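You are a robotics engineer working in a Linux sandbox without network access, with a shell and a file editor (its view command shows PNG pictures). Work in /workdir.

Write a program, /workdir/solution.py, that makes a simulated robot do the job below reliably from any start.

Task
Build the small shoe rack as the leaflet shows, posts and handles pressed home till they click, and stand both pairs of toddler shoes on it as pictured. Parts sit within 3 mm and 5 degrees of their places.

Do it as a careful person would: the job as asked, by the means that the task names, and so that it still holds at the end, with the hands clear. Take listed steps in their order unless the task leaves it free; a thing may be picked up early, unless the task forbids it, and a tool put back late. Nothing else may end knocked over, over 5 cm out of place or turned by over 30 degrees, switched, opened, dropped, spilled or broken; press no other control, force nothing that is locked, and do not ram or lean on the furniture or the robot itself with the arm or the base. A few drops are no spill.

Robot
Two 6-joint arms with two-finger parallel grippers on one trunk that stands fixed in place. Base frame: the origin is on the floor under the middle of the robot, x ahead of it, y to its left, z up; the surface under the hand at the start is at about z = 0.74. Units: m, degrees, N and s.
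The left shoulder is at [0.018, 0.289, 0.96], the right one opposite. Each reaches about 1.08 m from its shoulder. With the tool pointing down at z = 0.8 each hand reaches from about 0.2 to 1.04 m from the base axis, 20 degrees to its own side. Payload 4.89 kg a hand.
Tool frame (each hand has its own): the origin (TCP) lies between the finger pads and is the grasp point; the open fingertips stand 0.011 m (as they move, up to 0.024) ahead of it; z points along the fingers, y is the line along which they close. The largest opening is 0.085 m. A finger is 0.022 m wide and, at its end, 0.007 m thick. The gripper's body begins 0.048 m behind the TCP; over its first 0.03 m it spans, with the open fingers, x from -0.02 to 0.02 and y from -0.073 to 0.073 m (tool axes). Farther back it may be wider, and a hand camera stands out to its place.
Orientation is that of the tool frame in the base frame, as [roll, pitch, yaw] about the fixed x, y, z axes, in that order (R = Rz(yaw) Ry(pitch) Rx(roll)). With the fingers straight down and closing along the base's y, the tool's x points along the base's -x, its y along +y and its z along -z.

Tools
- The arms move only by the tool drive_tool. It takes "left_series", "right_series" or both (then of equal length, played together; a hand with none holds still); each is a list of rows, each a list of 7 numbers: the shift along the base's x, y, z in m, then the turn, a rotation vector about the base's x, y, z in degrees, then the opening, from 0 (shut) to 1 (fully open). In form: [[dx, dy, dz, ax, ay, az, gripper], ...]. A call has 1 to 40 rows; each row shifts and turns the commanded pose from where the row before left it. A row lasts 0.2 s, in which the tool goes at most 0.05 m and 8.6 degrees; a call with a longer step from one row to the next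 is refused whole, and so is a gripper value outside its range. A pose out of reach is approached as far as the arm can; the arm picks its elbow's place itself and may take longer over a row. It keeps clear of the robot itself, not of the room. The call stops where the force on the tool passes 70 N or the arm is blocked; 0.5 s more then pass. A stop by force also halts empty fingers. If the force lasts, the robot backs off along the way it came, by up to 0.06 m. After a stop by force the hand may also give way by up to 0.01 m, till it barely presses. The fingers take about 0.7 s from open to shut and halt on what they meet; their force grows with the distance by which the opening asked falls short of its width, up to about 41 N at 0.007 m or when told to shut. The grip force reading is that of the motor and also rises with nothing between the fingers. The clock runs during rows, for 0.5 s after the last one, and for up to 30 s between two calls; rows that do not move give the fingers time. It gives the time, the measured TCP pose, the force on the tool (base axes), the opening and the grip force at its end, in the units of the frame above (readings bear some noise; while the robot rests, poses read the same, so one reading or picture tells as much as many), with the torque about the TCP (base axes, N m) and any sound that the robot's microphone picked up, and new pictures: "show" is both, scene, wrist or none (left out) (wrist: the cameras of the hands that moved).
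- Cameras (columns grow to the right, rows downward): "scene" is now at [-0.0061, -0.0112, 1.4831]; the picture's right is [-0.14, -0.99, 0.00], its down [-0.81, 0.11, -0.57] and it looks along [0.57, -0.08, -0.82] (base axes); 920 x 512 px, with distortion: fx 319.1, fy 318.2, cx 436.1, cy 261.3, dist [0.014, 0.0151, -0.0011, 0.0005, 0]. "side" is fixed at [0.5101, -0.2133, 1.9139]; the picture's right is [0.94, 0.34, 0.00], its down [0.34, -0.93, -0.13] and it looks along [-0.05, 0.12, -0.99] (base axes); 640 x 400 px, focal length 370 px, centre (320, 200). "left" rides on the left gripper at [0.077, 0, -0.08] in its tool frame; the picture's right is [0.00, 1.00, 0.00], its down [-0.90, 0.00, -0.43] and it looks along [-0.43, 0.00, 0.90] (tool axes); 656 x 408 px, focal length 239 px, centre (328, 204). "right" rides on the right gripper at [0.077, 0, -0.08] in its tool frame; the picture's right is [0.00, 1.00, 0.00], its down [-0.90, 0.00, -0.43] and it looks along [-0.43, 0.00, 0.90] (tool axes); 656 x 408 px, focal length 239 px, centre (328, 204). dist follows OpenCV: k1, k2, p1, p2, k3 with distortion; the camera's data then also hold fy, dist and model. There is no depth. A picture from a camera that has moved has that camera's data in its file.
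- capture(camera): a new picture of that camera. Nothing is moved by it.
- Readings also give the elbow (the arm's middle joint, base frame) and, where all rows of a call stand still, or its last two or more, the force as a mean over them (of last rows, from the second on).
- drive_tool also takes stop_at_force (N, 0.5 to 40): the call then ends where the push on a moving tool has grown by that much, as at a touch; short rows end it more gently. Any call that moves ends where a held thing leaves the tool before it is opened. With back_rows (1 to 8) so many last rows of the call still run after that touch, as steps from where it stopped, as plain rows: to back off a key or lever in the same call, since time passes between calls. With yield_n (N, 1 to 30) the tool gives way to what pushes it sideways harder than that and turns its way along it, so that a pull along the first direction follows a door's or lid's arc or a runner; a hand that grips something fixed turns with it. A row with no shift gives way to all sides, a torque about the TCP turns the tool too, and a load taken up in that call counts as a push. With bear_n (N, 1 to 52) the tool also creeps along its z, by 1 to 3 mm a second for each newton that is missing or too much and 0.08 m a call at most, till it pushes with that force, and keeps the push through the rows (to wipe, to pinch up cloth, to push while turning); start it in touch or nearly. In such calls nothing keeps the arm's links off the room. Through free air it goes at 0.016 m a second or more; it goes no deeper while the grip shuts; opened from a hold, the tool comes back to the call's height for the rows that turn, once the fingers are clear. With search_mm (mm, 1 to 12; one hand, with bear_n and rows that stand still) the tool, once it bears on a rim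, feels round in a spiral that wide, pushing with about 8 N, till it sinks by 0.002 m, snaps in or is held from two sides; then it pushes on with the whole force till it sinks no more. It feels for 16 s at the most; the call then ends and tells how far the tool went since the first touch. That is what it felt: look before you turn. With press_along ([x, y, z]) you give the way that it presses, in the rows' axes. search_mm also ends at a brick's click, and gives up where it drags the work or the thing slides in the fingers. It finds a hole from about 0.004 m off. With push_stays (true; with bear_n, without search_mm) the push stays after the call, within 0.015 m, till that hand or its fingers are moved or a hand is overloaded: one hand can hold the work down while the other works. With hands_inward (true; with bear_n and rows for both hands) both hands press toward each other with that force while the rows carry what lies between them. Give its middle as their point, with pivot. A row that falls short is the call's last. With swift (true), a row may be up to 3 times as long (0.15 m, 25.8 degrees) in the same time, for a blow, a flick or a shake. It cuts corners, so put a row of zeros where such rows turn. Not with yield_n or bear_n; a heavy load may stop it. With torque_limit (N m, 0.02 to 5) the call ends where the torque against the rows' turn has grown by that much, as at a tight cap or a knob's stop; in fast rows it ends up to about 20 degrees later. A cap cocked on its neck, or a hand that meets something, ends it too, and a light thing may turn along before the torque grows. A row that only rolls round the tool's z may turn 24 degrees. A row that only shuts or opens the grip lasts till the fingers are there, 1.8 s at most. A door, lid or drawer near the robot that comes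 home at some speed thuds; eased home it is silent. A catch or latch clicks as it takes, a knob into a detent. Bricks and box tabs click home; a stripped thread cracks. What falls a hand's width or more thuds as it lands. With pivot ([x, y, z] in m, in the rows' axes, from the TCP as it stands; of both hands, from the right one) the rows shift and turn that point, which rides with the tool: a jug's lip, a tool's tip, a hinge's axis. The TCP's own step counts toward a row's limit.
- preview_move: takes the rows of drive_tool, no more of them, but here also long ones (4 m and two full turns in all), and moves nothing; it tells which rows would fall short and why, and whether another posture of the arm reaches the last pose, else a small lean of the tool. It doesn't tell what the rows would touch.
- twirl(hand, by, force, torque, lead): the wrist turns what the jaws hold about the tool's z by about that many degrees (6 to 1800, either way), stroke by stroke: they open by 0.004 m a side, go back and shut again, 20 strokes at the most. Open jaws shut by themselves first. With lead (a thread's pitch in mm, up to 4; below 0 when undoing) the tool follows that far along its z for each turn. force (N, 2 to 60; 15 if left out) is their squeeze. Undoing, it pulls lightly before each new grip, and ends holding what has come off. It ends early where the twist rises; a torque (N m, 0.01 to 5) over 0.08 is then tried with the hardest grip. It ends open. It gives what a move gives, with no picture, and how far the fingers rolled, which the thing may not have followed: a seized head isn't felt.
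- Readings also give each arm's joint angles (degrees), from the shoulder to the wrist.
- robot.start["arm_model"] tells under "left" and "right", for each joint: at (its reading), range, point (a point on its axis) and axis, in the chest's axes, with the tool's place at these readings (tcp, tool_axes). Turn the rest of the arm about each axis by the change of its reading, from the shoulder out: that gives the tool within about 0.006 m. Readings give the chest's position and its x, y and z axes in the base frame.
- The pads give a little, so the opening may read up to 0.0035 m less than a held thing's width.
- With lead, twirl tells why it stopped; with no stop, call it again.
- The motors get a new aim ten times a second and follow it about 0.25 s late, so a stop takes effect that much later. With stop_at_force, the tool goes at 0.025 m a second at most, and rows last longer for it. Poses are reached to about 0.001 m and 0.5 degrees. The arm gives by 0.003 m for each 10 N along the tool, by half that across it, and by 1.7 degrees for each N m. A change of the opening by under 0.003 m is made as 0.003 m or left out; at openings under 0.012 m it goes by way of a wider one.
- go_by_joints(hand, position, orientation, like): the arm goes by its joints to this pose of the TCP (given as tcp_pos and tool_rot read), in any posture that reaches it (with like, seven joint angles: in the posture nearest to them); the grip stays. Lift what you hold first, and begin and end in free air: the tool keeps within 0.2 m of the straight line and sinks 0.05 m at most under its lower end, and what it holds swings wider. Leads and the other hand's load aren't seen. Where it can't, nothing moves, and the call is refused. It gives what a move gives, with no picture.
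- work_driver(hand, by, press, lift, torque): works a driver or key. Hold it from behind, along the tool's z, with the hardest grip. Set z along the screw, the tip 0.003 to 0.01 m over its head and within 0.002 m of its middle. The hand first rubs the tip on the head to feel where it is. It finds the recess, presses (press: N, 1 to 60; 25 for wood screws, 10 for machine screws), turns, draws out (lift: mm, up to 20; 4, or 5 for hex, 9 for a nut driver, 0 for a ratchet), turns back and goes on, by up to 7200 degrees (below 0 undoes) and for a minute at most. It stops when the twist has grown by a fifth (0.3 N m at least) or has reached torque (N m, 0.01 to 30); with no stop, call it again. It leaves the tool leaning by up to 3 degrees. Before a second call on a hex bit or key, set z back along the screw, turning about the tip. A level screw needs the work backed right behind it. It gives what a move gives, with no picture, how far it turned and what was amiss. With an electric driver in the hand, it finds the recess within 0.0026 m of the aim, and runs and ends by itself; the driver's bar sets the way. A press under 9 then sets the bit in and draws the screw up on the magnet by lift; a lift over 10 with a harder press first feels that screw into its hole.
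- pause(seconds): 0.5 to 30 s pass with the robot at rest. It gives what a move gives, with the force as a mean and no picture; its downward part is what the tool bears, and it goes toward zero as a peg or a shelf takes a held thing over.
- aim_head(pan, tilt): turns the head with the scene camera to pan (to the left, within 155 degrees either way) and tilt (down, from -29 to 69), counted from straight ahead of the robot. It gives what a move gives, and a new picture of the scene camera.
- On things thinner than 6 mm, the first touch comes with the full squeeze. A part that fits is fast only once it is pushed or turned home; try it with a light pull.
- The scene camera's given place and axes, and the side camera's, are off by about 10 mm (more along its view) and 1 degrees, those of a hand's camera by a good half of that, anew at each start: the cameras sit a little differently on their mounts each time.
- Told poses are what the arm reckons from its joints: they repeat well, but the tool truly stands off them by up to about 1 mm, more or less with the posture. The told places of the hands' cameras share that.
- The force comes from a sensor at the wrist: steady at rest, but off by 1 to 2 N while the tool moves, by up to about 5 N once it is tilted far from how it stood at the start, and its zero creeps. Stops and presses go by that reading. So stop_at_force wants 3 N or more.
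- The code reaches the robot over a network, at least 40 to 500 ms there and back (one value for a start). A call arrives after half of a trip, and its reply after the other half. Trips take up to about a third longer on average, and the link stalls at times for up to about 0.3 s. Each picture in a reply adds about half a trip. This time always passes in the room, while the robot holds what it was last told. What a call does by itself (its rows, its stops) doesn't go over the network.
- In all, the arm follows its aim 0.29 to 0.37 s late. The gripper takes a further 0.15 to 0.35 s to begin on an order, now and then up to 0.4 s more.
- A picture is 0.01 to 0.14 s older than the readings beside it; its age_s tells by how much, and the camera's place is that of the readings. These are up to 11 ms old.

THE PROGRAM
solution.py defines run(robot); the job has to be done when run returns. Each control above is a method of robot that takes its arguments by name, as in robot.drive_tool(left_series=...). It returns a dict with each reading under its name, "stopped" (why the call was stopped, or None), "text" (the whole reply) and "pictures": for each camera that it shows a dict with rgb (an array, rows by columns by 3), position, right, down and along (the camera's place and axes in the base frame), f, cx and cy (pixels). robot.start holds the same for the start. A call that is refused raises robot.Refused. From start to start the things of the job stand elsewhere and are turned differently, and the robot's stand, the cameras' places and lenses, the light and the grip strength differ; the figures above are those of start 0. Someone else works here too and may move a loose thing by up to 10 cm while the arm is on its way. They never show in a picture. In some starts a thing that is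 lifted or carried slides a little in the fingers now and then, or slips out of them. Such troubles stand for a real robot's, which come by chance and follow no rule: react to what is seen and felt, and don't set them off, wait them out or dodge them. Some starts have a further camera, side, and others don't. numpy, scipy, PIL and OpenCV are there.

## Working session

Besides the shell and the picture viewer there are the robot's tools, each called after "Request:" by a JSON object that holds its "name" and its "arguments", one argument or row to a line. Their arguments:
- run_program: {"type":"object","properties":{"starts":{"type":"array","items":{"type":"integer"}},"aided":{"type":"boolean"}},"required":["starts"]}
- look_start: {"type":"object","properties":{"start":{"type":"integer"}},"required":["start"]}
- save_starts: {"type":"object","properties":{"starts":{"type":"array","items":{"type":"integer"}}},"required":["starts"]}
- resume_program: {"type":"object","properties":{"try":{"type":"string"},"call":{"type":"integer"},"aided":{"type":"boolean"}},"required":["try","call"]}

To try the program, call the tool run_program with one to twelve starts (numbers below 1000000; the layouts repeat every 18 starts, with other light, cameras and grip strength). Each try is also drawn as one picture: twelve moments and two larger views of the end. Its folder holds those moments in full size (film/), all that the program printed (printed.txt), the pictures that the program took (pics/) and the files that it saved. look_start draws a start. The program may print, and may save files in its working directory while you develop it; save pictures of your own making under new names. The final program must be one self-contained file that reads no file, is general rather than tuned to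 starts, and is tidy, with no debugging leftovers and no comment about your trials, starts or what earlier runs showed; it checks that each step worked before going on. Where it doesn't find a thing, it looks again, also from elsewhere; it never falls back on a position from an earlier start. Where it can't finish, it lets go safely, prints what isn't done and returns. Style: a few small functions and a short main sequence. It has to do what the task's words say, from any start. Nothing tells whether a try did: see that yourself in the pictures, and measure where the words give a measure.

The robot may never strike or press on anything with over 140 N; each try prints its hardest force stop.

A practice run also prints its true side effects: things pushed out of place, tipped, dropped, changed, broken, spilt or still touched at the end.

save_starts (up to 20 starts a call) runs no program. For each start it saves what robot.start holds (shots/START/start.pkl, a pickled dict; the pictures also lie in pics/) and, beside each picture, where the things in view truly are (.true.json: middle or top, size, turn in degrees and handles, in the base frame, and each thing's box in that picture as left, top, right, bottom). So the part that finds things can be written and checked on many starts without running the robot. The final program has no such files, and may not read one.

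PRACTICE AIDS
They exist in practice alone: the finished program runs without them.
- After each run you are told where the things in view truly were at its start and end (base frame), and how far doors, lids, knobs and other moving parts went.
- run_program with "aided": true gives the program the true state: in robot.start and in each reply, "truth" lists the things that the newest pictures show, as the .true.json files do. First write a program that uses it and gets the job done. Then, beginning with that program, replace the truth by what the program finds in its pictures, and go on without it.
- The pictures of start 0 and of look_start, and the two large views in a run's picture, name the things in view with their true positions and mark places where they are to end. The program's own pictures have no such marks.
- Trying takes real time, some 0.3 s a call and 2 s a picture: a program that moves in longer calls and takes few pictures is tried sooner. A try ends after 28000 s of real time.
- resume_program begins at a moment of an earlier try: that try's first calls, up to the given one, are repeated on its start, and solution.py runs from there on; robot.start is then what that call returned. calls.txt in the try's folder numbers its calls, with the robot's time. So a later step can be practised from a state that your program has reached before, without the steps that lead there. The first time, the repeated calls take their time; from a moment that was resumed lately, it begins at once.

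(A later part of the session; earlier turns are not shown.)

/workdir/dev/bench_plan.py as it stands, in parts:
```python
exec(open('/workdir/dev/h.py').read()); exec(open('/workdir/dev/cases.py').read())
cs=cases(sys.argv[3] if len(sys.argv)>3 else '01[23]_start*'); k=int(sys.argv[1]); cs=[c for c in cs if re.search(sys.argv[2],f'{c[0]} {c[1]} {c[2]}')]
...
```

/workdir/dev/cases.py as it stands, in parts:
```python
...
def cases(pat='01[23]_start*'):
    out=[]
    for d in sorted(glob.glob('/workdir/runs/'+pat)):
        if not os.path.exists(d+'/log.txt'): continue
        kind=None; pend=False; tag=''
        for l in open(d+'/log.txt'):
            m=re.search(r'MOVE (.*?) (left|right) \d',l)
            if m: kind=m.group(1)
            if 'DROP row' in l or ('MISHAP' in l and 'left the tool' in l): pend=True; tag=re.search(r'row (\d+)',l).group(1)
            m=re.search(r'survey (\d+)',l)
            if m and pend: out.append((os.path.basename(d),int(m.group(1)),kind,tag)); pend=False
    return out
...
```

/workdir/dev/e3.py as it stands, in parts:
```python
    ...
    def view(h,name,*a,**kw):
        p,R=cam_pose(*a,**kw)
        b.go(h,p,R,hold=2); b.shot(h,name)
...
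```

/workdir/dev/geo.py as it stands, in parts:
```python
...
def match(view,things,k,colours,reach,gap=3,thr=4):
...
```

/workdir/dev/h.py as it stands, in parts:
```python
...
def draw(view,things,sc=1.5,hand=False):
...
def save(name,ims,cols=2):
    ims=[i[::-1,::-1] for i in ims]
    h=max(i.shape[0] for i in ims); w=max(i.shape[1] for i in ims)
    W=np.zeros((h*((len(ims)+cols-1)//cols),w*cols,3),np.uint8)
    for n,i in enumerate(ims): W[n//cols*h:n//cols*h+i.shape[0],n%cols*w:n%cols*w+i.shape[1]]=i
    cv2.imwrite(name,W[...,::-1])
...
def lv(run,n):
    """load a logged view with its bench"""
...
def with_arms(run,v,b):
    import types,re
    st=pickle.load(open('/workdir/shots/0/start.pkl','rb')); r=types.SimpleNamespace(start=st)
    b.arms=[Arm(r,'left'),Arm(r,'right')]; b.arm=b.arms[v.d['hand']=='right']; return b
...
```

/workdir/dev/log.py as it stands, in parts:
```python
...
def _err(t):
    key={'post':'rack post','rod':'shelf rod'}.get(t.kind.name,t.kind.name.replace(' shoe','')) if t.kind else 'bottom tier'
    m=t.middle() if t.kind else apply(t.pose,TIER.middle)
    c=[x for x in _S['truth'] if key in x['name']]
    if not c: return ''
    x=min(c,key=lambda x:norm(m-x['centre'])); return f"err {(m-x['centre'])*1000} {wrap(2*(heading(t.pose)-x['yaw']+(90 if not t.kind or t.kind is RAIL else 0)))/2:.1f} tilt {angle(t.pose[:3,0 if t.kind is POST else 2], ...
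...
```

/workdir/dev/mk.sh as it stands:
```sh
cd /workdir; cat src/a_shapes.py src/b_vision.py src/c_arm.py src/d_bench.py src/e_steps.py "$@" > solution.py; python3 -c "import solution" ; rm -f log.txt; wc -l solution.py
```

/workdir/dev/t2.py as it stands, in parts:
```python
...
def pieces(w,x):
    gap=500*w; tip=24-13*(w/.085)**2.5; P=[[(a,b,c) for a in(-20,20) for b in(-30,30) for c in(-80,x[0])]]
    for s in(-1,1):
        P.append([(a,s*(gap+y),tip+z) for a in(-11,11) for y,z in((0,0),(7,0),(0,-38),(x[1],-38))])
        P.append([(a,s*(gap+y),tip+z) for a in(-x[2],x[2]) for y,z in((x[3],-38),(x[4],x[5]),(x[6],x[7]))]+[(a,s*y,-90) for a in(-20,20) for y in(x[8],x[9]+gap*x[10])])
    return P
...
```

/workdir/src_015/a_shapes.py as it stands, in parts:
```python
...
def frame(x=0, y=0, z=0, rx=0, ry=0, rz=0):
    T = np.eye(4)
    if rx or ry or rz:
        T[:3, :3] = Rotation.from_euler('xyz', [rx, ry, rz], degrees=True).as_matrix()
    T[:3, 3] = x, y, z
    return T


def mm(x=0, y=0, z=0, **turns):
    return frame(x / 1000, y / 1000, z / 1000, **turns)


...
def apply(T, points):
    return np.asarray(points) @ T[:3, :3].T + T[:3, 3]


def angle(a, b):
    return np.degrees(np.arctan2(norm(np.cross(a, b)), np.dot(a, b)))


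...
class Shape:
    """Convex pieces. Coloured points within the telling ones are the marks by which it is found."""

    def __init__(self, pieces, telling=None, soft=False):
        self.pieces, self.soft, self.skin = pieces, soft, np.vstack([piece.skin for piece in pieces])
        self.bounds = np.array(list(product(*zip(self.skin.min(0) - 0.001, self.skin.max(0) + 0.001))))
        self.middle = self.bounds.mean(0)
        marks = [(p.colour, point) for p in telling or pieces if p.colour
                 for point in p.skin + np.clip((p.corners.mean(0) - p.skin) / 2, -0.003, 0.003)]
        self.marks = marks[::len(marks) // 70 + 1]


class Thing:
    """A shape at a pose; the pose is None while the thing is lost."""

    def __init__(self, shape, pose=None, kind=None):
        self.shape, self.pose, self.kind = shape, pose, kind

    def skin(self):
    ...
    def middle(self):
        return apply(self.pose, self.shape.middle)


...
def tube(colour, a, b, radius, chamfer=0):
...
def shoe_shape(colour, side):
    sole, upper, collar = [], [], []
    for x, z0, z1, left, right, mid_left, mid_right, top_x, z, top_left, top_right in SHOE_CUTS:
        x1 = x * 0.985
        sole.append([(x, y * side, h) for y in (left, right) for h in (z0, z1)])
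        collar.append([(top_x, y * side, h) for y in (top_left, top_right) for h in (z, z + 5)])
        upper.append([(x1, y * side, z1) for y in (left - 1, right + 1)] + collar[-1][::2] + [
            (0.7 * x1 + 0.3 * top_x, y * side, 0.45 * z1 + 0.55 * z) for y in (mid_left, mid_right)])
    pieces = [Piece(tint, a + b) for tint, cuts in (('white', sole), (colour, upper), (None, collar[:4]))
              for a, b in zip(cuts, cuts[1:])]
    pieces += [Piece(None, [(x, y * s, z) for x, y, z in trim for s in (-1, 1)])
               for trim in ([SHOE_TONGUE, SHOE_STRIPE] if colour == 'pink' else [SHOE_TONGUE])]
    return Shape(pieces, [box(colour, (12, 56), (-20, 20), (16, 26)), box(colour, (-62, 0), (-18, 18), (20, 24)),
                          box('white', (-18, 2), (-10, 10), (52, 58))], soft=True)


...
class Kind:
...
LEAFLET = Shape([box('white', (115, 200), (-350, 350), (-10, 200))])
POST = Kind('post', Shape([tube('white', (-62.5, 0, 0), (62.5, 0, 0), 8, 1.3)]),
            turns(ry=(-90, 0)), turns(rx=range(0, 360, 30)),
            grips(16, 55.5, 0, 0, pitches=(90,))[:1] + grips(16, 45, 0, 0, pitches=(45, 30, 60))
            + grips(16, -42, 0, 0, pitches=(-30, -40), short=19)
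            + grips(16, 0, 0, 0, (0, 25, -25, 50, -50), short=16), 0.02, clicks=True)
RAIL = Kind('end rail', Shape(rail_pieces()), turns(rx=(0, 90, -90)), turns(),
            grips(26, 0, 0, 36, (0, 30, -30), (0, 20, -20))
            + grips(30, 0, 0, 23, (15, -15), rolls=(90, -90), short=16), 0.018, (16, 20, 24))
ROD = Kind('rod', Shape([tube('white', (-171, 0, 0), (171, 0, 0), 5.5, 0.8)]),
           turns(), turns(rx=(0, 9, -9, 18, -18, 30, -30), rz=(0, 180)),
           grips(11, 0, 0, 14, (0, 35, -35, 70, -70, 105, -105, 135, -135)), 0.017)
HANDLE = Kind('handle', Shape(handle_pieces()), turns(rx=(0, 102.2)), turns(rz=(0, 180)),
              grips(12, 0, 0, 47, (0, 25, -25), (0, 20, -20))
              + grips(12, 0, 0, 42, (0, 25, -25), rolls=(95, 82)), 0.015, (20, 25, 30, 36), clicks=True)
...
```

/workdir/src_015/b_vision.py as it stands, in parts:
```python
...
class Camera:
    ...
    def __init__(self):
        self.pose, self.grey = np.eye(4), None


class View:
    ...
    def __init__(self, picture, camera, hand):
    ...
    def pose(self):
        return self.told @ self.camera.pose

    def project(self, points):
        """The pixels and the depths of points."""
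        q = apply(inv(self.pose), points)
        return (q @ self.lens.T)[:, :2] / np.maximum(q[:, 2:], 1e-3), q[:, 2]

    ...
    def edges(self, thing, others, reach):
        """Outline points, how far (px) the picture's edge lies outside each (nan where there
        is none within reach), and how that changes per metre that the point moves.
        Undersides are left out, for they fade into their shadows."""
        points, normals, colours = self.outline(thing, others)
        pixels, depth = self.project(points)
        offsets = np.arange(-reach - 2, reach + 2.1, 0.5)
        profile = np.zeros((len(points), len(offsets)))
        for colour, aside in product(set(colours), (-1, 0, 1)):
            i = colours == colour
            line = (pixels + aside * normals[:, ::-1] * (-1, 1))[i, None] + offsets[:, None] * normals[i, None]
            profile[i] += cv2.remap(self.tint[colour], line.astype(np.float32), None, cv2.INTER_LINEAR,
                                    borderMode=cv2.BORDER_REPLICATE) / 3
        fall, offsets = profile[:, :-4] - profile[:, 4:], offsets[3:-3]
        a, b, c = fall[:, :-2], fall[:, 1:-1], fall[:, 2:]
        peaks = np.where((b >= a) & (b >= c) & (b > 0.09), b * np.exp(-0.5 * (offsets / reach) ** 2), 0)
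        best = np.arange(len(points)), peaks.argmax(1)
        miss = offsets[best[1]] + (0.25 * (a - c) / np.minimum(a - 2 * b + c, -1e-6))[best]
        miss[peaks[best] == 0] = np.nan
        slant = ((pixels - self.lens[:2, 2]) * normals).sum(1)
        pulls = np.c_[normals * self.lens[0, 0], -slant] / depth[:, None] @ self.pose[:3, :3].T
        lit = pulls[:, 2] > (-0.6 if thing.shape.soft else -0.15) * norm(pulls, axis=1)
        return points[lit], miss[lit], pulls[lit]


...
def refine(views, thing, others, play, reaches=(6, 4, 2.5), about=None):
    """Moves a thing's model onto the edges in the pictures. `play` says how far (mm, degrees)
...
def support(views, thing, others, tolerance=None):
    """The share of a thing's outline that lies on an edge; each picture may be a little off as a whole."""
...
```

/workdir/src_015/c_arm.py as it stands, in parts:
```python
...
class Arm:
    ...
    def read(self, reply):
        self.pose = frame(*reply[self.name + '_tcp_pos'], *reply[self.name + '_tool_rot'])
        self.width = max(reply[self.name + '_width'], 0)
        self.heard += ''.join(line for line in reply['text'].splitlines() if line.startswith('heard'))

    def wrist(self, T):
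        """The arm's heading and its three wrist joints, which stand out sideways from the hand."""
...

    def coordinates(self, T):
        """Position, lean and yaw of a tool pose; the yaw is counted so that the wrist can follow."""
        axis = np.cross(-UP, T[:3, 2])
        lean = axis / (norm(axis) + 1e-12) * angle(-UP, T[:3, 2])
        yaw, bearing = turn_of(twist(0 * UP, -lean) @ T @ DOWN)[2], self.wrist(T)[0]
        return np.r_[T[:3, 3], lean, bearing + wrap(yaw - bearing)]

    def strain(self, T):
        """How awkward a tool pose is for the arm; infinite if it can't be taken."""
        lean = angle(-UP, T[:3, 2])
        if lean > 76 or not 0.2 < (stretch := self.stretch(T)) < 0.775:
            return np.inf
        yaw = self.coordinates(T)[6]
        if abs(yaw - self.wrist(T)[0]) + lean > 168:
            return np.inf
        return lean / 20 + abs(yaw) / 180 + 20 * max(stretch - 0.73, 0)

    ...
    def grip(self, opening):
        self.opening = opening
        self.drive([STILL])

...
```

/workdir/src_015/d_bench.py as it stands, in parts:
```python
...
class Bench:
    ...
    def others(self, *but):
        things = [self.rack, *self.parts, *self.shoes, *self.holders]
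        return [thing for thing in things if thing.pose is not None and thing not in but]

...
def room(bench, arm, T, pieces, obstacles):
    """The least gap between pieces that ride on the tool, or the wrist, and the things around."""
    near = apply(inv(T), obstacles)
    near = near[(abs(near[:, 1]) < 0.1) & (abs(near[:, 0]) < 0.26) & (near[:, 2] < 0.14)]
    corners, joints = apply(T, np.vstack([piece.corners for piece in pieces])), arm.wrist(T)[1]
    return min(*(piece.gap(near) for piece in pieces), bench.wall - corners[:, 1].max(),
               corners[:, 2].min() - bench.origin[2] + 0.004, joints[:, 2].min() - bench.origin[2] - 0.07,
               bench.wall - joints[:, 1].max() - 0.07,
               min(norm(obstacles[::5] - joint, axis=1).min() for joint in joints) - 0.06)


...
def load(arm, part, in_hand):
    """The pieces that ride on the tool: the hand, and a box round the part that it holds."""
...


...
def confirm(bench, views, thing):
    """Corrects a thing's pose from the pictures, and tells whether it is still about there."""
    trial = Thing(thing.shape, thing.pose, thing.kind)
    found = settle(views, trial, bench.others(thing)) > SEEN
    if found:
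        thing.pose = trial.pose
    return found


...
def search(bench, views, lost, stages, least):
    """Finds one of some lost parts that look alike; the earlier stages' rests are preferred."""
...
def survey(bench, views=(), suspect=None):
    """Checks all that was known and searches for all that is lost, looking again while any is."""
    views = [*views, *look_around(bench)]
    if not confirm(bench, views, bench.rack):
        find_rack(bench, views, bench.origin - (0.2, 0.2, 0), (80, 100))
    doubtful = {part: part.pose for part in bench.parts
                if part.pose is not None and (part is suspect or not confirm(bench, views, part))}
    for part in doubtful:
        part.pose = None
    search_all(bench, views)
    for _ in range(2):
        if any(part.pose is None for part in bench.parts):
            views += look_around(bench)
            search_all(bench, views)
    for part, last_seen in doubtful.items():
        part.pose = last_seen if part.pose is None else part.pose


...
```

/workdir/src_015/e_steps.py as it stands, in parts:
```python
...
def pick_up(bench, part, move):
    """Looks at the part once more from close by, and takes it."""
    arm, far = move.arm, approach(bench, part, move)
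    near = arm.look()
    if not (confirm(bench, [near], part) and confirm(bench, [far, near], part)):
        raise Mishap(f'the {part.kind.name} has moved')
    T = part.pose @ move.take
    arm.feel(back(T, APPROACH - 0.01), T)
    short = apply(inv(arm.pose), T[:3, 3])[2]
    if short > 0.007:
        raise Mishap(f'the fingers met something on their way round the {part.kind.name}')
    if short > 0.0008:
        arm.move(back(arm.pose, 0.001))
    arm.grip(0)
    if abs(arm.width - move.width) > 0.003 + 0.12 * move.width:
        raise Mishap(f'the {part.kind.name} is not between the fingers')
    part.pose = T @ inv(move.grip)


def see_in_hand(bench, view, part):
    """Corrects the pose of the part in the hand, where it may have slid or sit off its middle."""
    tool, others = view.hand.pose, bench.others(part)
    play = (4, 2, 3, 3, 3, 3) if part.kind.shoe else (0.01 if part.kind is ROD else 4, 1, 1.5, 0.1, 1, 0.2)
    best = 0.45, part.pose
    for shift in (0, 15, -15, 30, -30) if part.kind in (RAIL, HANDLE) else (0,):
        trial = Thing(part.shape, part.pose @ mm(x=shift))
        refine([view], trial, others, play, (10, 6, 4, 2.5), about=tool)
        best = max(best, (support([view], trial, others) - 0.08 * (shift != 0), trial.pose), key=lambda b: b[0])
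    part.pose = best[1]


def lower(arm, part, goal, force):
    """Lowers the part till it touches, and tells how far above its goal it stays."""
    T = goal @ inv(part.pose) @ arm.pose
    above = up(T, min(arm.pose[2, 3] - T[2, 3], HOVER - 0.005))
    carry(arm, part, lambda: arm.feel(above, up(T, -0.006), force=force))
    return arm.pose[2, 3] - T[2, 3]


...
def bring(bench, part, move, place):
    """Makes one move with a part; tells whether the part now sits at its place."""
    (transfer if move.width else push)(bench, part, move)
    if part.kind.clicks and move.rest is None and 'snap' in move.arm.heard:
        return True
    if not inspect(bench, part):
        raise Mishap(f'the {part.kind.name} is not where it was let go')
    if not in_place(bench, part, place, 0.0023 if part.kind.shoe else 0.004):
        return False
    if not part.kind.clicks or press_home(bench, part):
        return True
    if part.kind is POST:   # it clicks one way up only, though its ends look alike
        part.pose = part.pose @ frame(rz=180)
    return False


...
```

View /workdir/v/a.png

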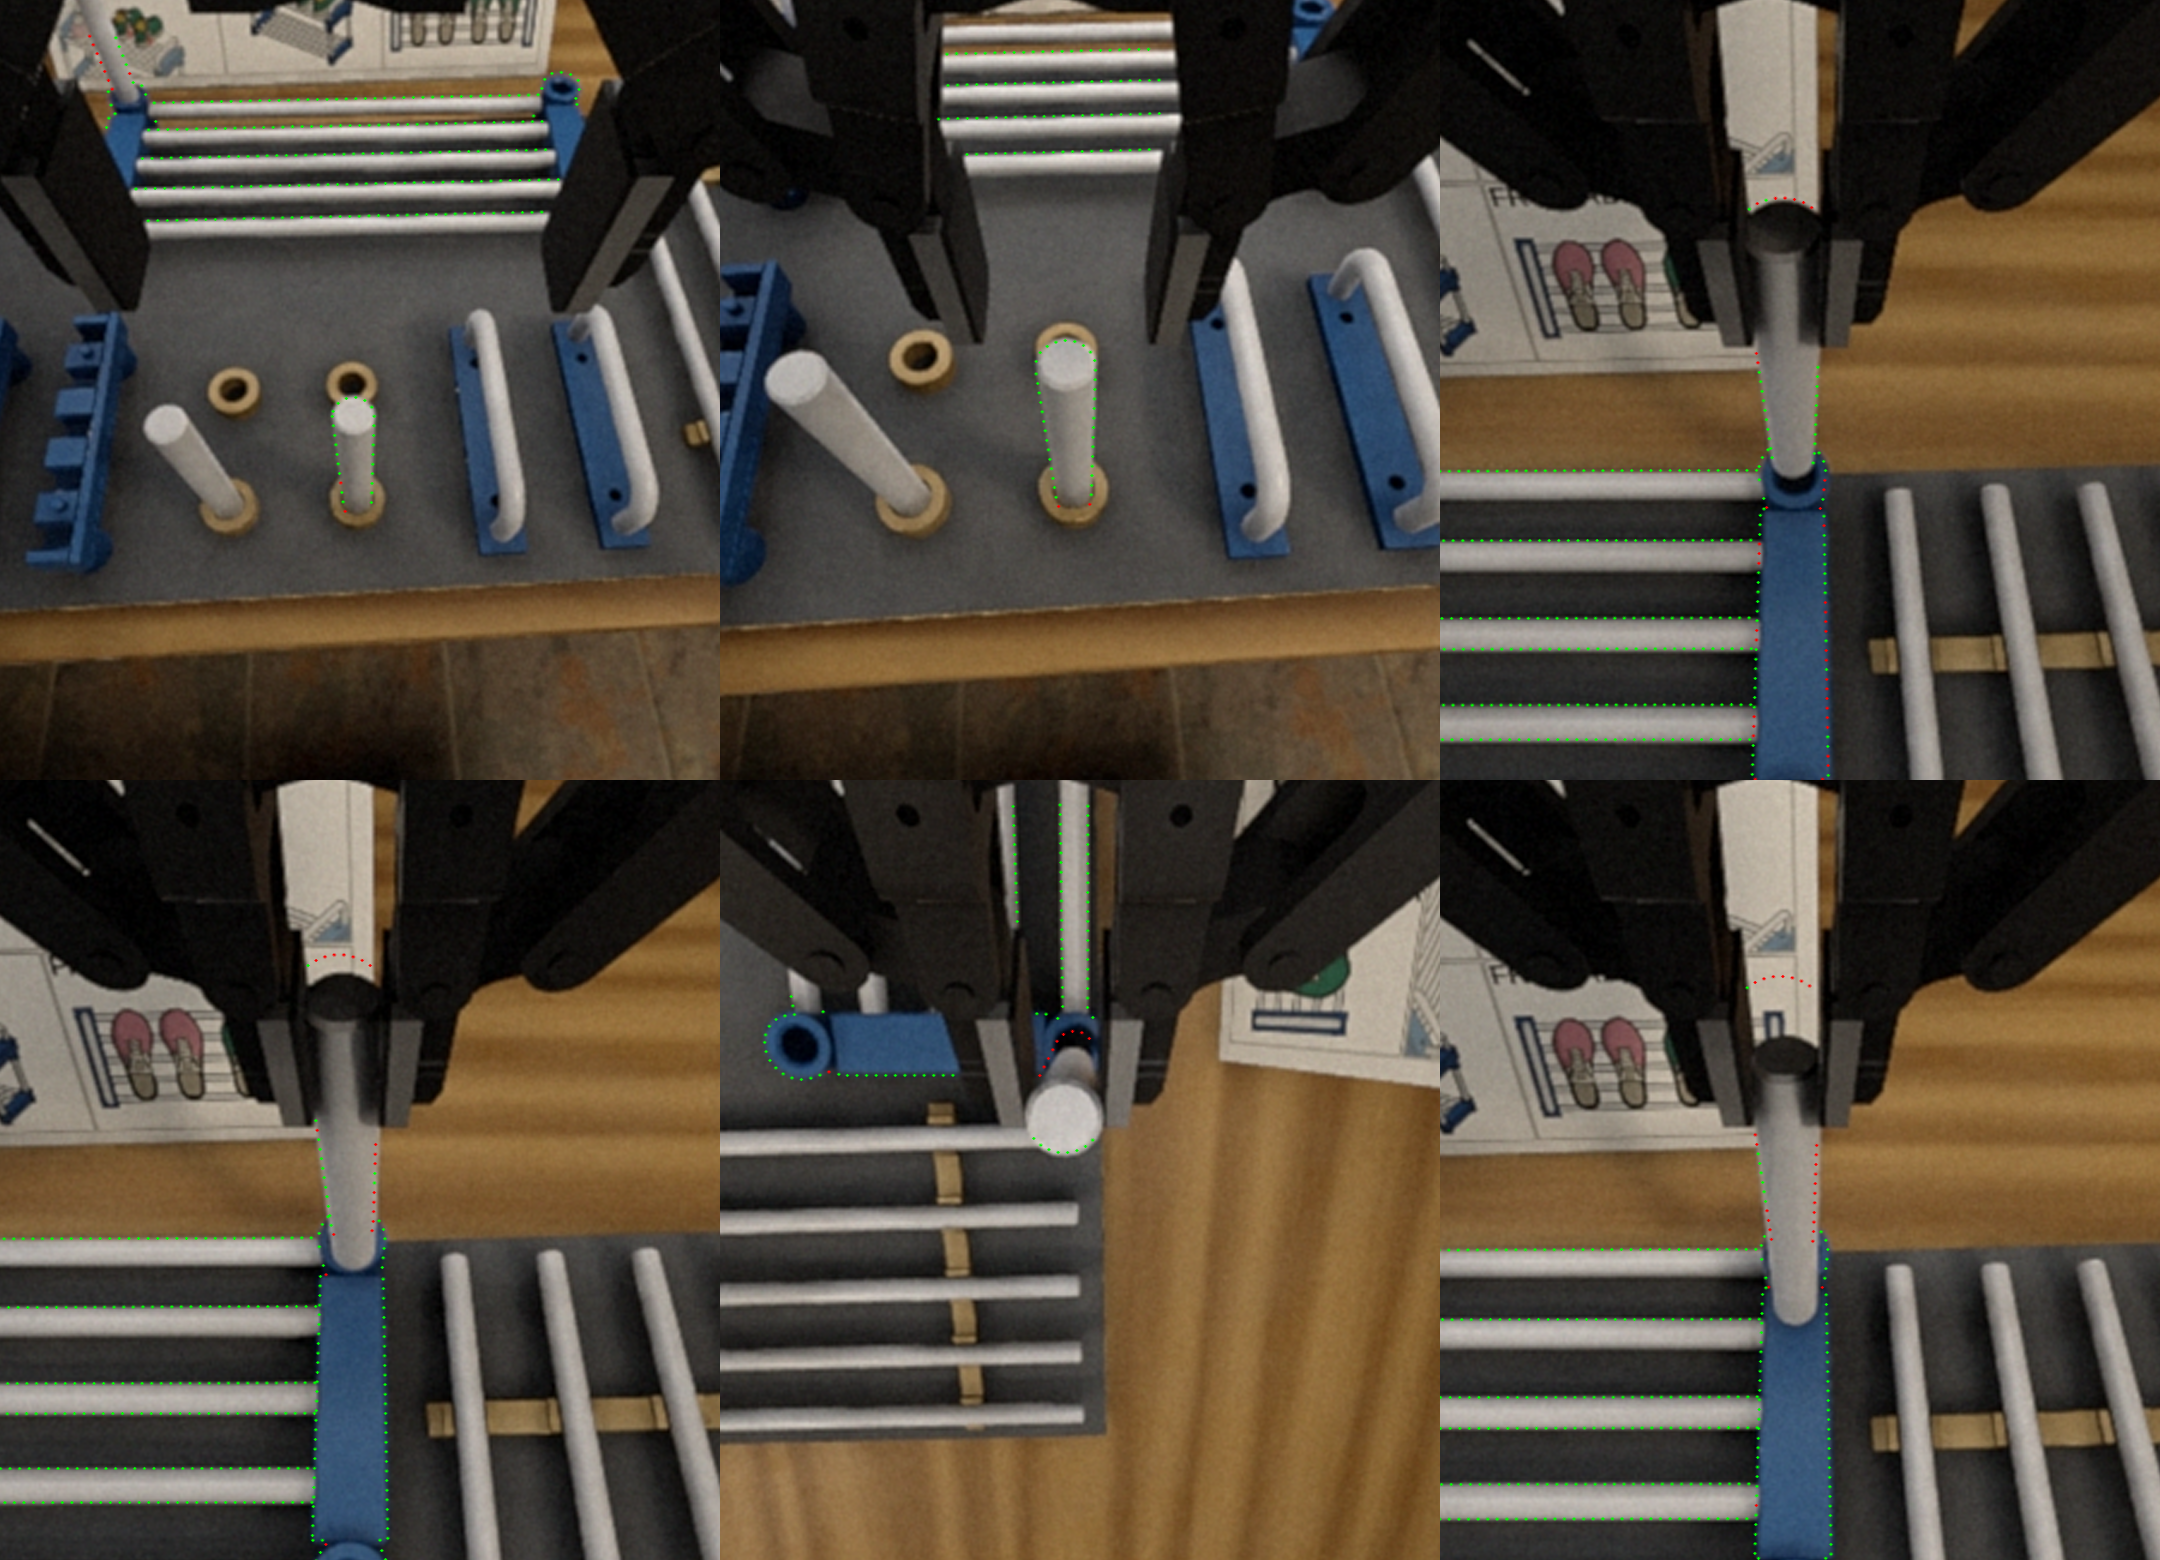

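```bash
cd /workdir; python3 - <<'E'
p='src/b_vision.py'; s=open(p).read()
s=s.replace("""        Undersides are left out, for they fade into their shadows.\"\"\"""","""        What fades into shadow is left out: the undersides, and all between the fingers.\"\"\"""")
s=s.replace("""        lit = pulls[:, 2] > (-0.6 if thing.shape.soft else -0.15) * norm(pulls, axis=1)
""","""        lit = pulls[:, 2] > -(thing.lit or 0.15 + 0.45 * thing.shape.soft) * norm(pulls, axis=1)
        lit &= (abs(apply(inv(self.hand.pose), points)) > (0.015, 0.025, 0.024)).any(1)
""")
open(p,'w').write(s)
p='src/a_shapes.py'; s=open(p).read()
s=s.replace("""    def __init__(self, shape, pose=None, kind=None):
        self.shape, self.pose, self.kind = shape, pose, kind
""","""    def __init__(self, shape, pose=None, kind=None, lit=0):
        self.shape, self.pose, self.kind, self.lit = shape, pose, kind, lit
""")
open(p,'w').write(s)
E
cat > /tmp/t1.py <<'E'
exec(open('/workdir/dev/h.py').read()); import re
rows=[]
for d in sorted(glob.glob('/workdir/runs/01[235]_start*')):
    if not os.path.exists(d+'/log.txt'): continue
    L=open(d+'/log.txt').read().splitlines(); kind=None; first=False
    for i,l in enumerate(L):
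        m=re.search(r'MOVE (.*?) (left|right) \S+ \[.*?\] (\S+) (\S+)',l)
        if m: kind=m.group(1); first=True; lean=m.group(4)
        m=re.search(r'inhand (\d+) \[(.*?)\]',l)
        if m and kind=='post':
            gap=[x for x in L[i+1:i+4] if 'lower' in x]; gap=float(re.search(r'gap (\S+)',gap[0]).group(1)) if gap else np.nan
            rows.append((os.path.basename(d),int(m.group(1)),np.array(m.group(2).split(),float),gap,first,lean)); first=False
pickle.dump(rows,open('/tmp/ih.pkl','wb'))
for run,n,old,gap,first,lean in rows:
    try: v,b=lv(run,n)
    except Exception as e: continue
    p=min([p for p in b.parts if p.kind is POST and p.pose is not None],key=lambda p:norm(p.middle()-v.hand.pose[:3,3]))
    tool=v.hand.pose; t=Thing(p.shape,p.pose,lit=1.1); o=b.others(p)
    refine([v],t,o,(4,1,1.5,.1,1,.2),(10,6,4,2.5),about=tool)
    end=(apply(inv(tool)@t.pose,(-.0625,0,0))-apply(inv(tool)@p.pose,(-.0625,0,0)))*1000
    tr=[x for x in v.truth if 'rack post' in x['name']]; e=''
    if tr: x=min(tr,key=lambda x:norm(p.middle()-x['centre'])); e=((np.array(x['centre'])-p.middle())@tool[:3,:3]*1000).round(1)
    print(run[1:].replace('_start','_'),n,'F' if first else '-',lean[:3],'old',old[0].round(1),'gap',round(gap),'new',end.round(1),f'{support([v],t,o):.2f}',e)
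E
OMP_NUM_THREADS=1 python3 /tmp/t1.py > /tmp/ih.txt; wc -l /tmp/ih.txt; sed 's/  */ /g; s/\[ /[/g' /tmp/ih.txt | awk 'NR%4==0 || /15_37|15_42/' | cut -c1-90
```

```text
168 /tmp/ih.txt
12_0 27 F l0y old -0.2 gap 2 new [0.1 -0. -0.1] 0.83 [0.1 -0.2 1.3]
12_1 35 F l0y old 0.1 gap 20 new [0.3 0.3 -0.1] 0.86 [-0.4 -0.6 1.4]
12_12 27 F l0y old -0.6 gap 2 new [-0.3 -0.1 -0.1] 0.84 [-0.9 1.1 3.1]
12_13 27 F l0y old 1.1 gap 1 new [1.4 -0.1 -0. ] 0.79 [1.1 0.6 3.6]
12_15 27 F l0y old -1.4 gap 22 new [-1.1 -0.4 -0.1] 0.85 [-1.7 0.1 4.3]
12_16 27 F l0y old 0.7 gap 1 new [1. 0.2 -0. ] 0.85 [-0.2 -0.5 1.9]
12_2 27 F l0y old 1.0 gap 2 new [1.2 0.2 -0. ] 0.83 [-0.5 -0.5 1.2]
12_3 55 - l0y old -4.1 gap 19 new [-3.8 -0.2 -0.2] 0.56 [-2.3 0.9 0.4]
12_4 24 F l0y old -0.1 gap 2 new [0.5 -0.6 -0.1] 0.85 [-0.3 -0.6 -0.1]
12_5 24 F l0y old 0.3 gap 2 new [0.8 0.9 -0.1] 0.86 [0.4 -0.4 2.2]
12_7 24 F l0y old -0.0 gap 20 new [0.7 -0.1 -0. ] 0.76 [0.3 1.1 2.4]
12_8 24 F l0y old 0.0 gap 2 new [0.5 -0.7 -0.1] 0.86 [0.7 0.1 2.3]
13_20 41 F l0y old 0.6 gap 21 new [-0.4 -0.1 -0.1] 0.83 [-1.3 0.3 1.8]
13_20 57 F l0y old -0.3 gap 21 new [-0.7 -0.1 -0.1] 0.81 [-1.2 0.5 2.1]
13_21 24 F l0y old 0.8 gap 1 new [0.6 -0.8 -0.1] 0.74 [-0.8 -1.1 2.5]
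13_22 32 F l0y old -0.1 gap 2 new [0.3 0.2 -0.1] 0.83 [0.9 0.2 1.5]
13_23 35 F l0y old -0.2 gap 20 new [0.7 0.4 -0.1] 0.85 [0. 0.3 1.4]
13_24 42 F l60 old 1.5 gap 0 new [0.5 0.4 -0.8] 0.65 [1.2 -1.3 0.2]
13_25 27 F l0y old 0.0 gap 20 new [0.2 0.6 -0. ] 0.81 [-1.3 0. 1.6]
13_26 35 F l0y old -0.4 gap 2 new [0.6 0.2 -0. ] 0.84 [-0.3 0.8 1.3]
13_27 27 F l0y old -0.5 gap 1 new [0.7 0.2 -0.1] 0.84 [0.5 0.5 2.4]
13_28 35 F l0y old 1.3 gap 1 new [0.3 0.1 -0.1] 0.81 [-0.1 -0.1 1.5]
13_29 35 F l60 old 1.0 gap 21 new [-1. 0. -0.3] 0.58 [0.3 -0.8 2.4]
13_30 86 F l60 old 0.0 gap 19 new [2. -0.1 -0.7] 0.42 [0.9 -0.1 -1.4]
13_30 105 F l0y old 0.2 gap 0 new [0.8 0.2 -0.1] 0.66 [0.2 0.5 2.4]
13_31 29 F l0y old -0.3 gap 2 new [-0.3 0.3 -0.1] 0.73 [-0.8 -1.1 2.6]
15_32 24 F l0y old 0.8 gap 21 new [0.9 0.4 -0.1] 0.85 
15_33 24 F l0y old -0.5 gap 20 new [0.3 0.4 -0.1] 0.85 
15_34 24 F l0y old -0.9 gap 1 new [0.3 0.7 0. ] 0.86 
15_35 24 F l0y old -1.4 gap 2 new [-0.1 0.5 -0.1] 0.86 
15_36 24 F l0y old 0.4 gap 2 new [1.1 -0.2 -0.1] 0.87 
15_37 18 F l0y old -0.4 gap 2 new [0.6 -0.3 -0.1] 0.73 
15_37 21 F l0y old 0.1 gap 2 new [0.7 -0.1 -0. ] 0.84 
15_37 24 F l0y old -4.6 gap 23 new [0.6 0.1 -0.1] 0.84 
15_37 25 - l0y old -0.8 gap 21 new [8.9 -0.7 0.3] 0.83 
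15_37 26 - l0y old 0.0 gap 23 new [6.9 -0.3 0.2] 0.76 
15_37 35 F l45 old 0.0 gap 20 new [0.9 -0.1 0.3] 0.43 
15_37 36 - l45 old 1.9 gap 14 new [1.9 -0.4 0.2] 0.50 
15_37 37 - l45 old 1.2 gap 11 new [1.3 -0. 0.1] 0.45 
15_37 46 F l60 old 1.0 gap 18 new [1. -0.1 0.2] 0.74 
15_37 58 F l0y old 0.0 gap 30 new [4.6 -0.3 0.1] 0.63 
15_37 59 - l0y old 1.7 gap 19 new [3.2 -0.5 0. ] 0.35 
15_37 72 F l60 old 0.6 gap 0 new [-1.4 -0.6 -0.3] 0.55 
15_37 75 F l0y old -2.7 gap 20 new [0.5 -0.5 -0. ] 0.83 
15_38 21 F l0y old 0.5 gap 1 new [0.2 0.2 -0.1] 0.77 
15_39 27 F l0y old -0.1 gap 2 new [0.7 0.4 -0.1] 0.80 
15_40 18 F l0y old -0.2 gap 1 new [0.2 0.7 -0. ] 0.87 
15_41 24 F l0y old 1.9 gap 19 new [1.4 0.3 -0.1] 0.81 
15_42 18 F l0y old 1.5 gap 1 new [0.3 0.4 -0. ] 0.81 
15_42 21 F l0y old -0.7 gap 20 new [-0. 0.5 -0.1] 0.79 
15_42 24 F l0y old -4.3 gap 23 new [0.9 0.3 -0.1] 0.86 
15_42 25 - l0y old 0.0 gap 21 new [9.6 0.8 0.3] 0.87 
15_42 26 - l0y old 0.0 gap 23 new [10.1 0.6 0.3] 0.87 
15_42 46 F l0y old -3.2 gap 22 new [0.9 0.1 -0.1] 0.77 
15_42 49 F l60 old 2.0 gap -1 new [2.1 0.5 0.3] 0.82 
15_42 61 F l0y old -0.4 gap -2 new [1.7 0.6 0. ] 0.84 
15_42 68 F l60 old -0.5 gap 0 new [-1.8 0.7 0.7] 0.66 
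15_43 27 F l0y old -1.0 gap 2 new [-0.2 0.5 -0. ] 0.83 
```

```bash
cd /workdir; python3 - <<'E'
import re,numpy as np
R=[]
for l in open('/tmp/ih.txt'):
    m=re.match(r'(\S+) (\d+) F l0y old (\S+) gap (\S+) new \[(.*?)\] (\S+) ?(?:\[(.*)\])?',l)
    if m: R.append([float(m[3]),float(m[4]),*map(float,m[5].split()),float(m[6]),*(map(float,m[7].split()) if m[7] else [np.nan]*3)])
R=np.array(R); print(len(R)); old,gap,nx,ny,nz,s,tx,ty,tz=R.T
print('old',old.mean().round(2),old.std().round(2),'new',nx.mean().round(2),nx.std().round(2),'ny',ny.mean().round(2),ny.std().round(2),'support',np.percentile(s,[1,5,50]))
k=~np.isnan(tx); print('truth',tx[k].mean().round(2),tx[k].std().round(2),'old-t',(old-tx)[k].mean().round(2),(old-tx)[k].std().round(2),'new-t',(nx-tx)[k].mean().round(2),(nx-tx)[k].std().round(2),'y',(ny-ty)[k].std().round(2),ty[k].std().round(2))
for lo,hi in ((-9,-1.2),(-1.2,-.8),(-.8,-.4),(-.4,0),(0,.4),(.4,.8),(.8,9)):
    i=(old-nx>lo)&(old-nx<=hi); print(lo,hi,i.sum(),(gap[i]>10).mean().round(2))
print(np.sort(nx)[[0,1,2,3,-4,-3,-2,-1]])
E
```

```text
146
old -0.02 1.05 new 0.45 0.87 ny 0.09 0.33 support [0.608 0.68  0.83 ]
truth -0.3 0.74 old-t 0.41 0.88 new-t 0.66 0.7 y 0.63 0.53
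-9 -1.2 18 0.28
-1.2 -0.8 12 0.17
-0.8 -0.4 53 0.15
-0.4 0 31 0.32
0 0.4 13 0.46
0.4 0.8 9 0.33
0.8 9 10 0.6
[-3.8 -3.3 -1.2 -1.1  2.2  2.3  4.6  4.7]
```

```bash
cd /workdir; python3 - <<'E'
p='src/b_vision.py'; s=open(p).read()
s=s.replace("-(thing.lit or 0.15 + 0.45 * thing.shape.soft) * norm","-thing.shape.lit * norm")
open(p,'w').write(s)
p='src/a_shapes.py'; s=open(p).read()
s=s.replace("""    def __init__(self, shape, pose=None, kind=None, lit=0):
        self.shape, self.pose, self.kind, self.lit = shape, pose, kind, lit
""","""    def __init__(self, shape, pose=None, kind=None):
        self.shape, self.pose, self.kind = shape, pose, kind
""")
s=s.replace('''    """Convex pieces. Coloured points within the telling ones are the marks by which it is found."""

    def __init__(self, pieces, telling=None, soft=False):
        self.pieces, self.soft, self.skin = pieces, soft, np.vstack([piece.skin for piece in pieces])
''','''    """Convex pieces. Coloured points within the telling ones are the marks by which it is found.
    `lit` says how far round its underside the outline can be seen, from 0 to 1."""

    def __init__(self, pieces, telling=None, soft=False, lit=0.15):
        self.pieces, self.soft, self.lit = pieces, soft, lit
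        self.skin = np.vstack([piece.skin for piece in pieces])
''')
s=s.replace("(52, 58))], soft=True)","(52, 58))], soft=True, lit=0.6)")
s=s.replace("""POST = Kind('post',""","""HELD_POST = Shape([tube('white', (-64, 0, 0), (62.5, 0, 0), 8, 1.3)], lit=1)   # its bright end looks longer
POST = Kind('post',""")
open(p,'w').write(s)
E
cat > /tmp/t1.py <<'E'
exec(open('/workdir/dev/h.py').read())
ims=[]
for run,n in (('015_start37',35),('015_start37',37),('015_start37',46),('015_start37',72),('015_start42',49),('015_start42',68),('013_start30',86),('013_start29',35)):
    v,b=lv(run,n); 
    ps=[p for p in b.parts if p.kind is POST and p.pose is not None]; p=min(ps,key=lambda p:norm(p.middle()-v.hand.pose[:3,3]))
    t=Thing(HELD_POST,p.pose); refine([v],t,b.others(p),(4,1,1.5,.1,1,.2),(10,6,4,2.5),about=v.hand.pose)
    im=draw(v,[t],3); c=(v.project(t.middle()[None])[0][0]*3).astype(int); im=np.pad(im,((300,300),(300,300),(0,0))); ims.append(im[c[1]+50:c[1]+550,c[0]+130:c[0]+470])
    print(run,n,(inv(v.hand.pose)@p.pose)[:3,0])
save('/workdir/v/a.png',ims,4)
E
python3 /tmp/t1.py; sh dev/lg.sh 015_start42 "178 t494.*MISHAP" 30 150 | grep -v "picked"
```

```text
015_start37 35 [ 0.71 -0.   -0.71]
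015_start37 37 [ 0.71 -0.   -0.71]
015_start37 46 [ 0.87 -0.   -0.5 ]
015_start37 72 [-0.87 -0.   -0.5 ]
015_start42 49 [ 0.87 -0.   -0.49]
015_start42 68 [-0.87 -0.   -0.5 ]
013_start30 86 [-0.87 -0.   -0.5 ]
013_start29 35 [-0.87 -0.01 -0.5 ]
[178 t494] MISHAP the post has moved
[193 t520] search post 1 [('post', ([ -60.8, -164.4, 72.1]), 103, 90, '')]
[193 t520] survey 58 lost []
[193 t520] MOVE post right 0.0 [ -60.8 -164.4 72.1] l0y4 l0y0 
[195 t534] confirm post [59] True 0.76 
[197 t536] confirm post [60] True 0.76 
[201 t545] inhand 61 [-0.4 0.3 -0.2] [-0. 0.1 -0. ] 0.57 
[202 t549] lower 4 gap -2.3 [1.6, 0.3, 0.5]
[203 t550] seat True [-1.8, -1.7, 29.0]
[207 t557] confirm post [62] True 0.80 
[207 t557] in_place True [-0. -0.9 -0.1] [-0.1 -0. -0. ]
[211 t566] press False
[211 t566] MOVE post right 6.2 [ -62.5 -165. 74.5] l60y-0 l30y-90 ('via', ([-102.2, -12.5, 8. ]))
[213 t576] confirm post [63] True 0.80 
[215 t579] confirm post [64] True 0.64 
[219 t595] lower 3 gap 4.2 [0.9, -1.7, 1.4]
[223 t603] confirm post [65] True 0.89 
[223 t603] in_place False [ -66.5 -38.3 -156.5] [ 0.5 90. 0.6]
[223 t603] MOVE post right 6.3 [-106.4 -10.3 8. ] l30y91 l60y-0 
[225 t607] confirm post [66] True 0.93 
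[227 t610] confirm post [67] True 0.95 
[232 t626] inhand 68 [-0.5 0.8 -0.3] [-0. 0.1 0. ] 0.64 
[233 t629] lower 4 gap -0.2 [-0.1, -0.5, 0.6]
[234 t631] ! ['heard: snap']
[234 t631] seat True heard: snap [-2.9, -2.1, 24.2]
[236 t635] MOVE end rail right 0.0 [-186. 114.9 22.7] l0y0 l0y-0 
[238 t639] confirm end rail [69] True 0.94 
```

View /workdir/v/a.png

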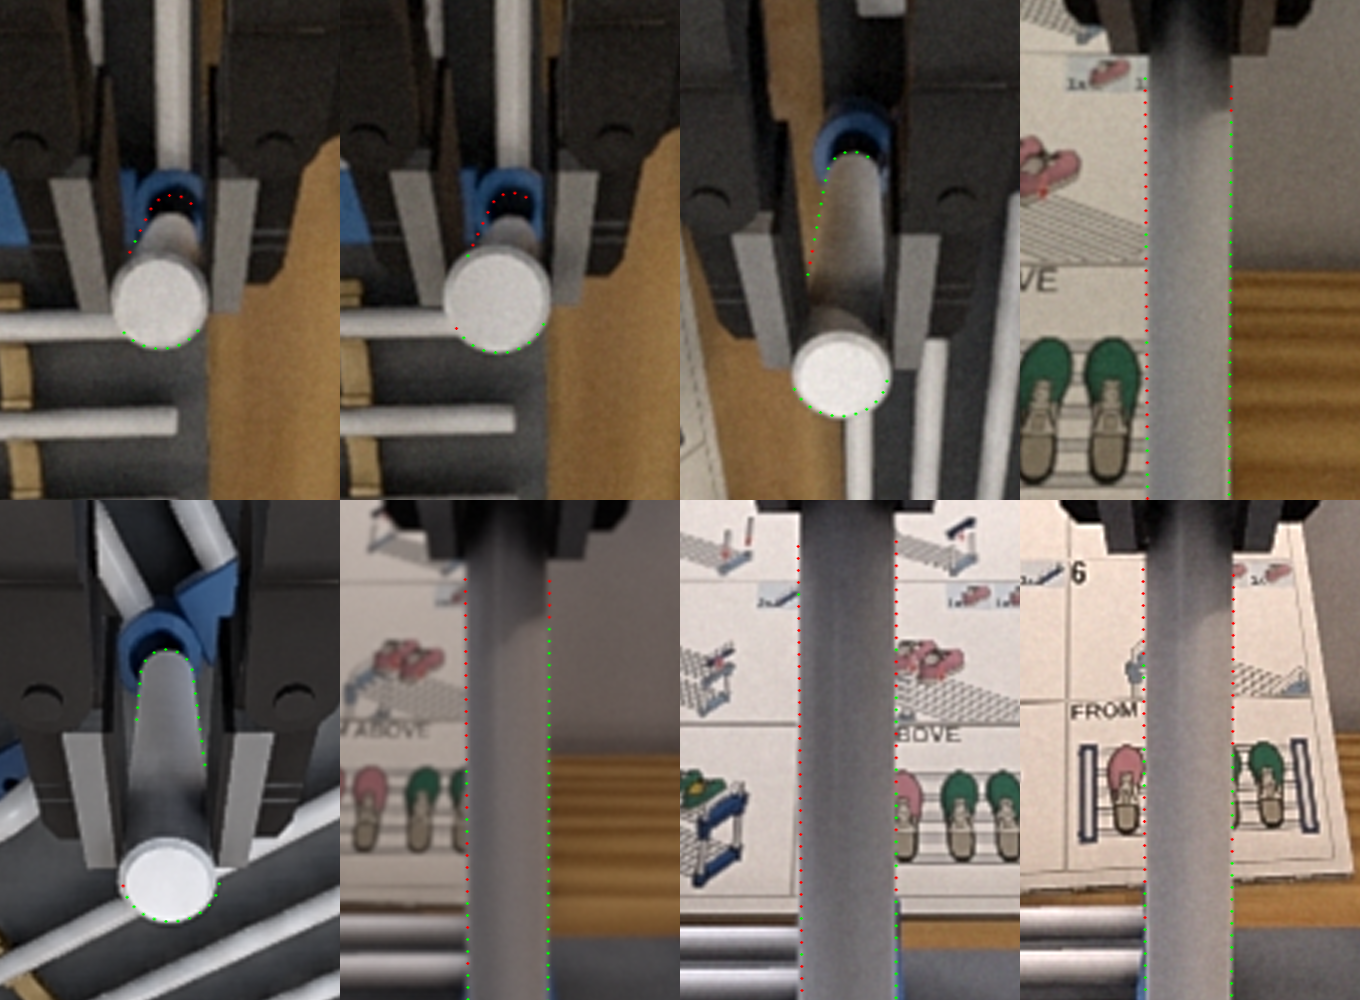

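```bash
cd /workdir; python3 - <<'E'
p='src/e_steps.py'; s=open(p).read()
a=s.index("def see_in_hand"); b=s.index("def lower(")
s=s[:a]+'''def see_in_hand(bench, view, part):
    """Corrects the pose of the part in the hand, where it may have slid, tipped or sit off its middle."""
    tool, others, poses = view.hand.pose, bench.others(part), [part.pose]
    if part.kind is POST:
        poses += [tool @ frame(ry=tip) @ inv(tool) @ part.pose for tip in (3, -3)]
    if part.kind in (RAIL, HANDLE):
        poses += [part.pose @ mm(x=shift) for shift in (15, -15, 30, -30)]
    play = (4, 2, 3, 3, 3, 3) if part.kind.shoe else (0.01 if part.kind is ROD else 4, 1, 1.5, 0.1, 1, 0.2)
    best = 0.45, part.pose
    for pose in poses:
        trial = Thing(HELD_POST if part.kind is POST else part.shape, pose)
        refine([view], trial, others, play, (10, 6, 4, 2.5), about=tool)
        score = support([view], trial, others) - 0.08 * (pose is not poses[0])
        best = max(best, (score, trial.pose), key=lambda b: b[0])
    part.pose = best[1]


'''+s[b:]
s=s.replace("""    arm.grip(0)
    if abs""","""    arm.grip(0)
    part.socket = None
    if abs""")
s=s.replace("""        part.pose = part.pose @ frame(rz=180)
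""","""        part.socket = place @ frame(rz=180)
        part.pose = bench.rack.pose @ part.socket
""")
open(p,'w').write(s)

p='src/a_shapes.py'; s=open(p).read()
s=s.replace("""        self.shape, self.pose, self.kind = shape, pose, kind
""","""        self.shape, self.pose, self.kind = shape, pose, kind
        self.socket = None   # its pose on the rack, while it is stuck there the wrong way up
""")
open(p,'w').write(s)

p='src/d_bench.py'; s=open(p).read()
s=s.replace('''    """Corrects a thing's pose from the pictures, and tells whether it is still about there."""
''','''    """Corrects a thing's pose from the pictures, and tells whether it is still about there."""
    if thing.socket is not None:
        confirm(bench, views, bench.rack)
        thing.pose = bench.rack.pose @ thing.socket
        return True
''')
s=s.replace("""                if part.pose is not None and (part is suspect or not confirm(bench, views, part))}""",
"""                if part.pose is not None
                and (part is suspect and part.socket is None or not confirm(bench, views, part))}""")
s=s.replace("""               bench.wall - joints[:, 1].max() - 0.07,
""","""               bench.wall - joints[:, 1].max() - 0.07, arm.off_trunk(joints),
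""")
open(p,'w').write(s)

p='src/c_arm.py'; s=open(p).read()
s=s.replace('''    def coordinates(self, T):''','''    def off_trunk(self, joints):
        """How far the wrist stays from the deck that the arms stand on, and from the head's mast."""
        ahead, _, above = (joints - self.shoulder).T
        return min(np.hypot(np.maximum(ahead - 0.1, 0), np.maximum(above + 0.163, 0)).min() - 0.085, ahead.min())

    def coordinates(self, T):''')
s=s.replace('''        yaw = self.coordinates(T)[6]
        if abs(yaw - self.wrist(T)[0]) + lean > 168:
            return np.inf
''','''        yaw, (bearing, joints) = self.coordinates(T)[6], self.wrist(T)
        folded = angle(joints[2] - joints[1], T[:3, 2]) < 46   # so that the fingers would meet the wrist
        if folded or abs(yaw - bearing) + lean > 168:
            return np.inf
''')
open(p,'w').write(s)
E
cat > /tmp/t1.py <<'E'
exec(open('/workdir/dev/h.py').read())
v,b=lv('015_start43',60); with_arms('',v,b); T=frame(0.2739,-0.1617,0.7987,-104.6,0,-135.2); j=b.arm.wrist(T)[1]
print(angle(j[2]-j[1],T[:3,2]),b.arm.off_trunk(j),b.arm.strain(T))
rows=pickle.load(open('/tmp/ih.pkl','rb')); X=[]
for run,n,old,gap,first,lean in rows:
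    v,b=lv(run,n)
    p=min([p for p in b.parts if p.kind is POST and p.pose is not None],key=lambda p:norm(p.middle()-v.hand.pose[:3,3]))
    a=p.pose; see_in_hand(b,v,p); end=(apply(inv(a)@p.pose,(-.0625,0,0))-(-.0625,0,0))@a[:3,:3].T@v.hand.pose[:3,:3]*1000
    if first and lean[:3]=='l0y' and norm(end)<2: X.append(end)
    else: print(run[1:],n,'F' if first else '-',lean[:3],'old',old[0],'gap',round(gap),end.round(1),round(angle(a[:3,0],p.pose[:3,0]),1),f'{support([v],Thing(HELD_POST,p.pose),b.others(p)):.2f}')
print(len(X),np.mean(X,0),np.std(X,0))
E
OMP_NUM_THREADS=1 python3 /tmp/t1.py
```

```text
24.867076196515136 -0.0222992153051665 inf
12_start15 21 F l0y old -1.5 gap 22 [-5.8 -0.  -0.2] 3.0 0.67
12_start3 53 F l0y old 1.1 gap 22 [-3.6 -0.2 -0.2] 0.4 0.68
12_start3 54 - l0y old 0.0 gap 21 [-6.4 -0.2 -0.2] 3.1 0.58
12_start3 55 - l0y old -4.1 gap 19 [-4.3 -0.2 -0.2] 0.5 0.58
13_start20 37 F l60 old 3.8 gap 0 [3.8 0.3 0.5] 0.1 0.84
13_start24 42 F l60 old 1.5 gap 0 [-0.7  0.3 -0.7] 0.1 0.65
13_start29 35 F l60 old 1.0 gap 21 [-2.2  0.  -0.5] 0.0 0.52
13_start30 69 F l60 old 0.3 gap 20 [-3.8 -0.2 -0.9] 0.1 0.71
13_start30 86 F l60 old 0.0 gap 19 [-0. -0.  0.] 0.0 0.38
13_start30 87 - l60 old 0.0 gap 12 [ 0.  0. -0.] 0.0 0.27
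13_start30 97 F l45 old 1.6 gap -1 [1.6 0.1 0.1] 0.0 0.58
15_start37 25 - l0y old -0.8 gap 21 [ 8.8 -0.6  0.3] 0.9 0.83
15_start37 26 - l0y old 0.0 gap 23 [12.7 -0.6  0.2] 3.6 0.86
15_start37 35 F l45 old 0.0 gap 20 [ 5.5 -0.   3.7] 2.9 0.75
15_start37 36 - l45 old 1.9 gap 14 [ 6.5 -0.2  3.7] 2.8 0.76
15_start37 37 - l45 old 1.2 gap 11 [6.8 0.1 4.2] 3.3 0.71
15_start37 46 F l60 old 1.0 gap 18 [ 1.2 -0.1  0.4] 0.2 0.74
15_start37 58 F l0y old 0.0 gap 30 [10.2 -0.5 -0.1] 3.3 0.72
15_start37 59 - l0y old 1.7 gap 19 [-0. -0. -0.] 0.0 0.36
15_start37 72 F l60 old 0.6 gap 0 [-2.5 -0.6 -0.2] 0.1 0.55
15_start39 33 F l0y old 4.7 gap 12 [4.3 0.7 0.1] 0.4 0.83
15_start39 34 - l0y old 0.0 gap 26 [-1.6  0.2 -0.1] 0.2 0.83
15_start42 25 - l0y old 0.0 gap 21 [9.2 0.8 0.3] 0.9 0.86
15_start42 26 - l0y old 0.0 gap 23 [10.   0.6  0.3] 0.9 0.87
15_start42 49 F l60 old 2.0 gap -1 [2.3 0.5 0.5] 0.2 0.82
15_start42 68 F l60 old -0.5 gap 0 [-2.9  0.6  1.7] 0.5 0.66
142 [-0.01  0.08 -0.08] [0.56 0.32 0.04]
```

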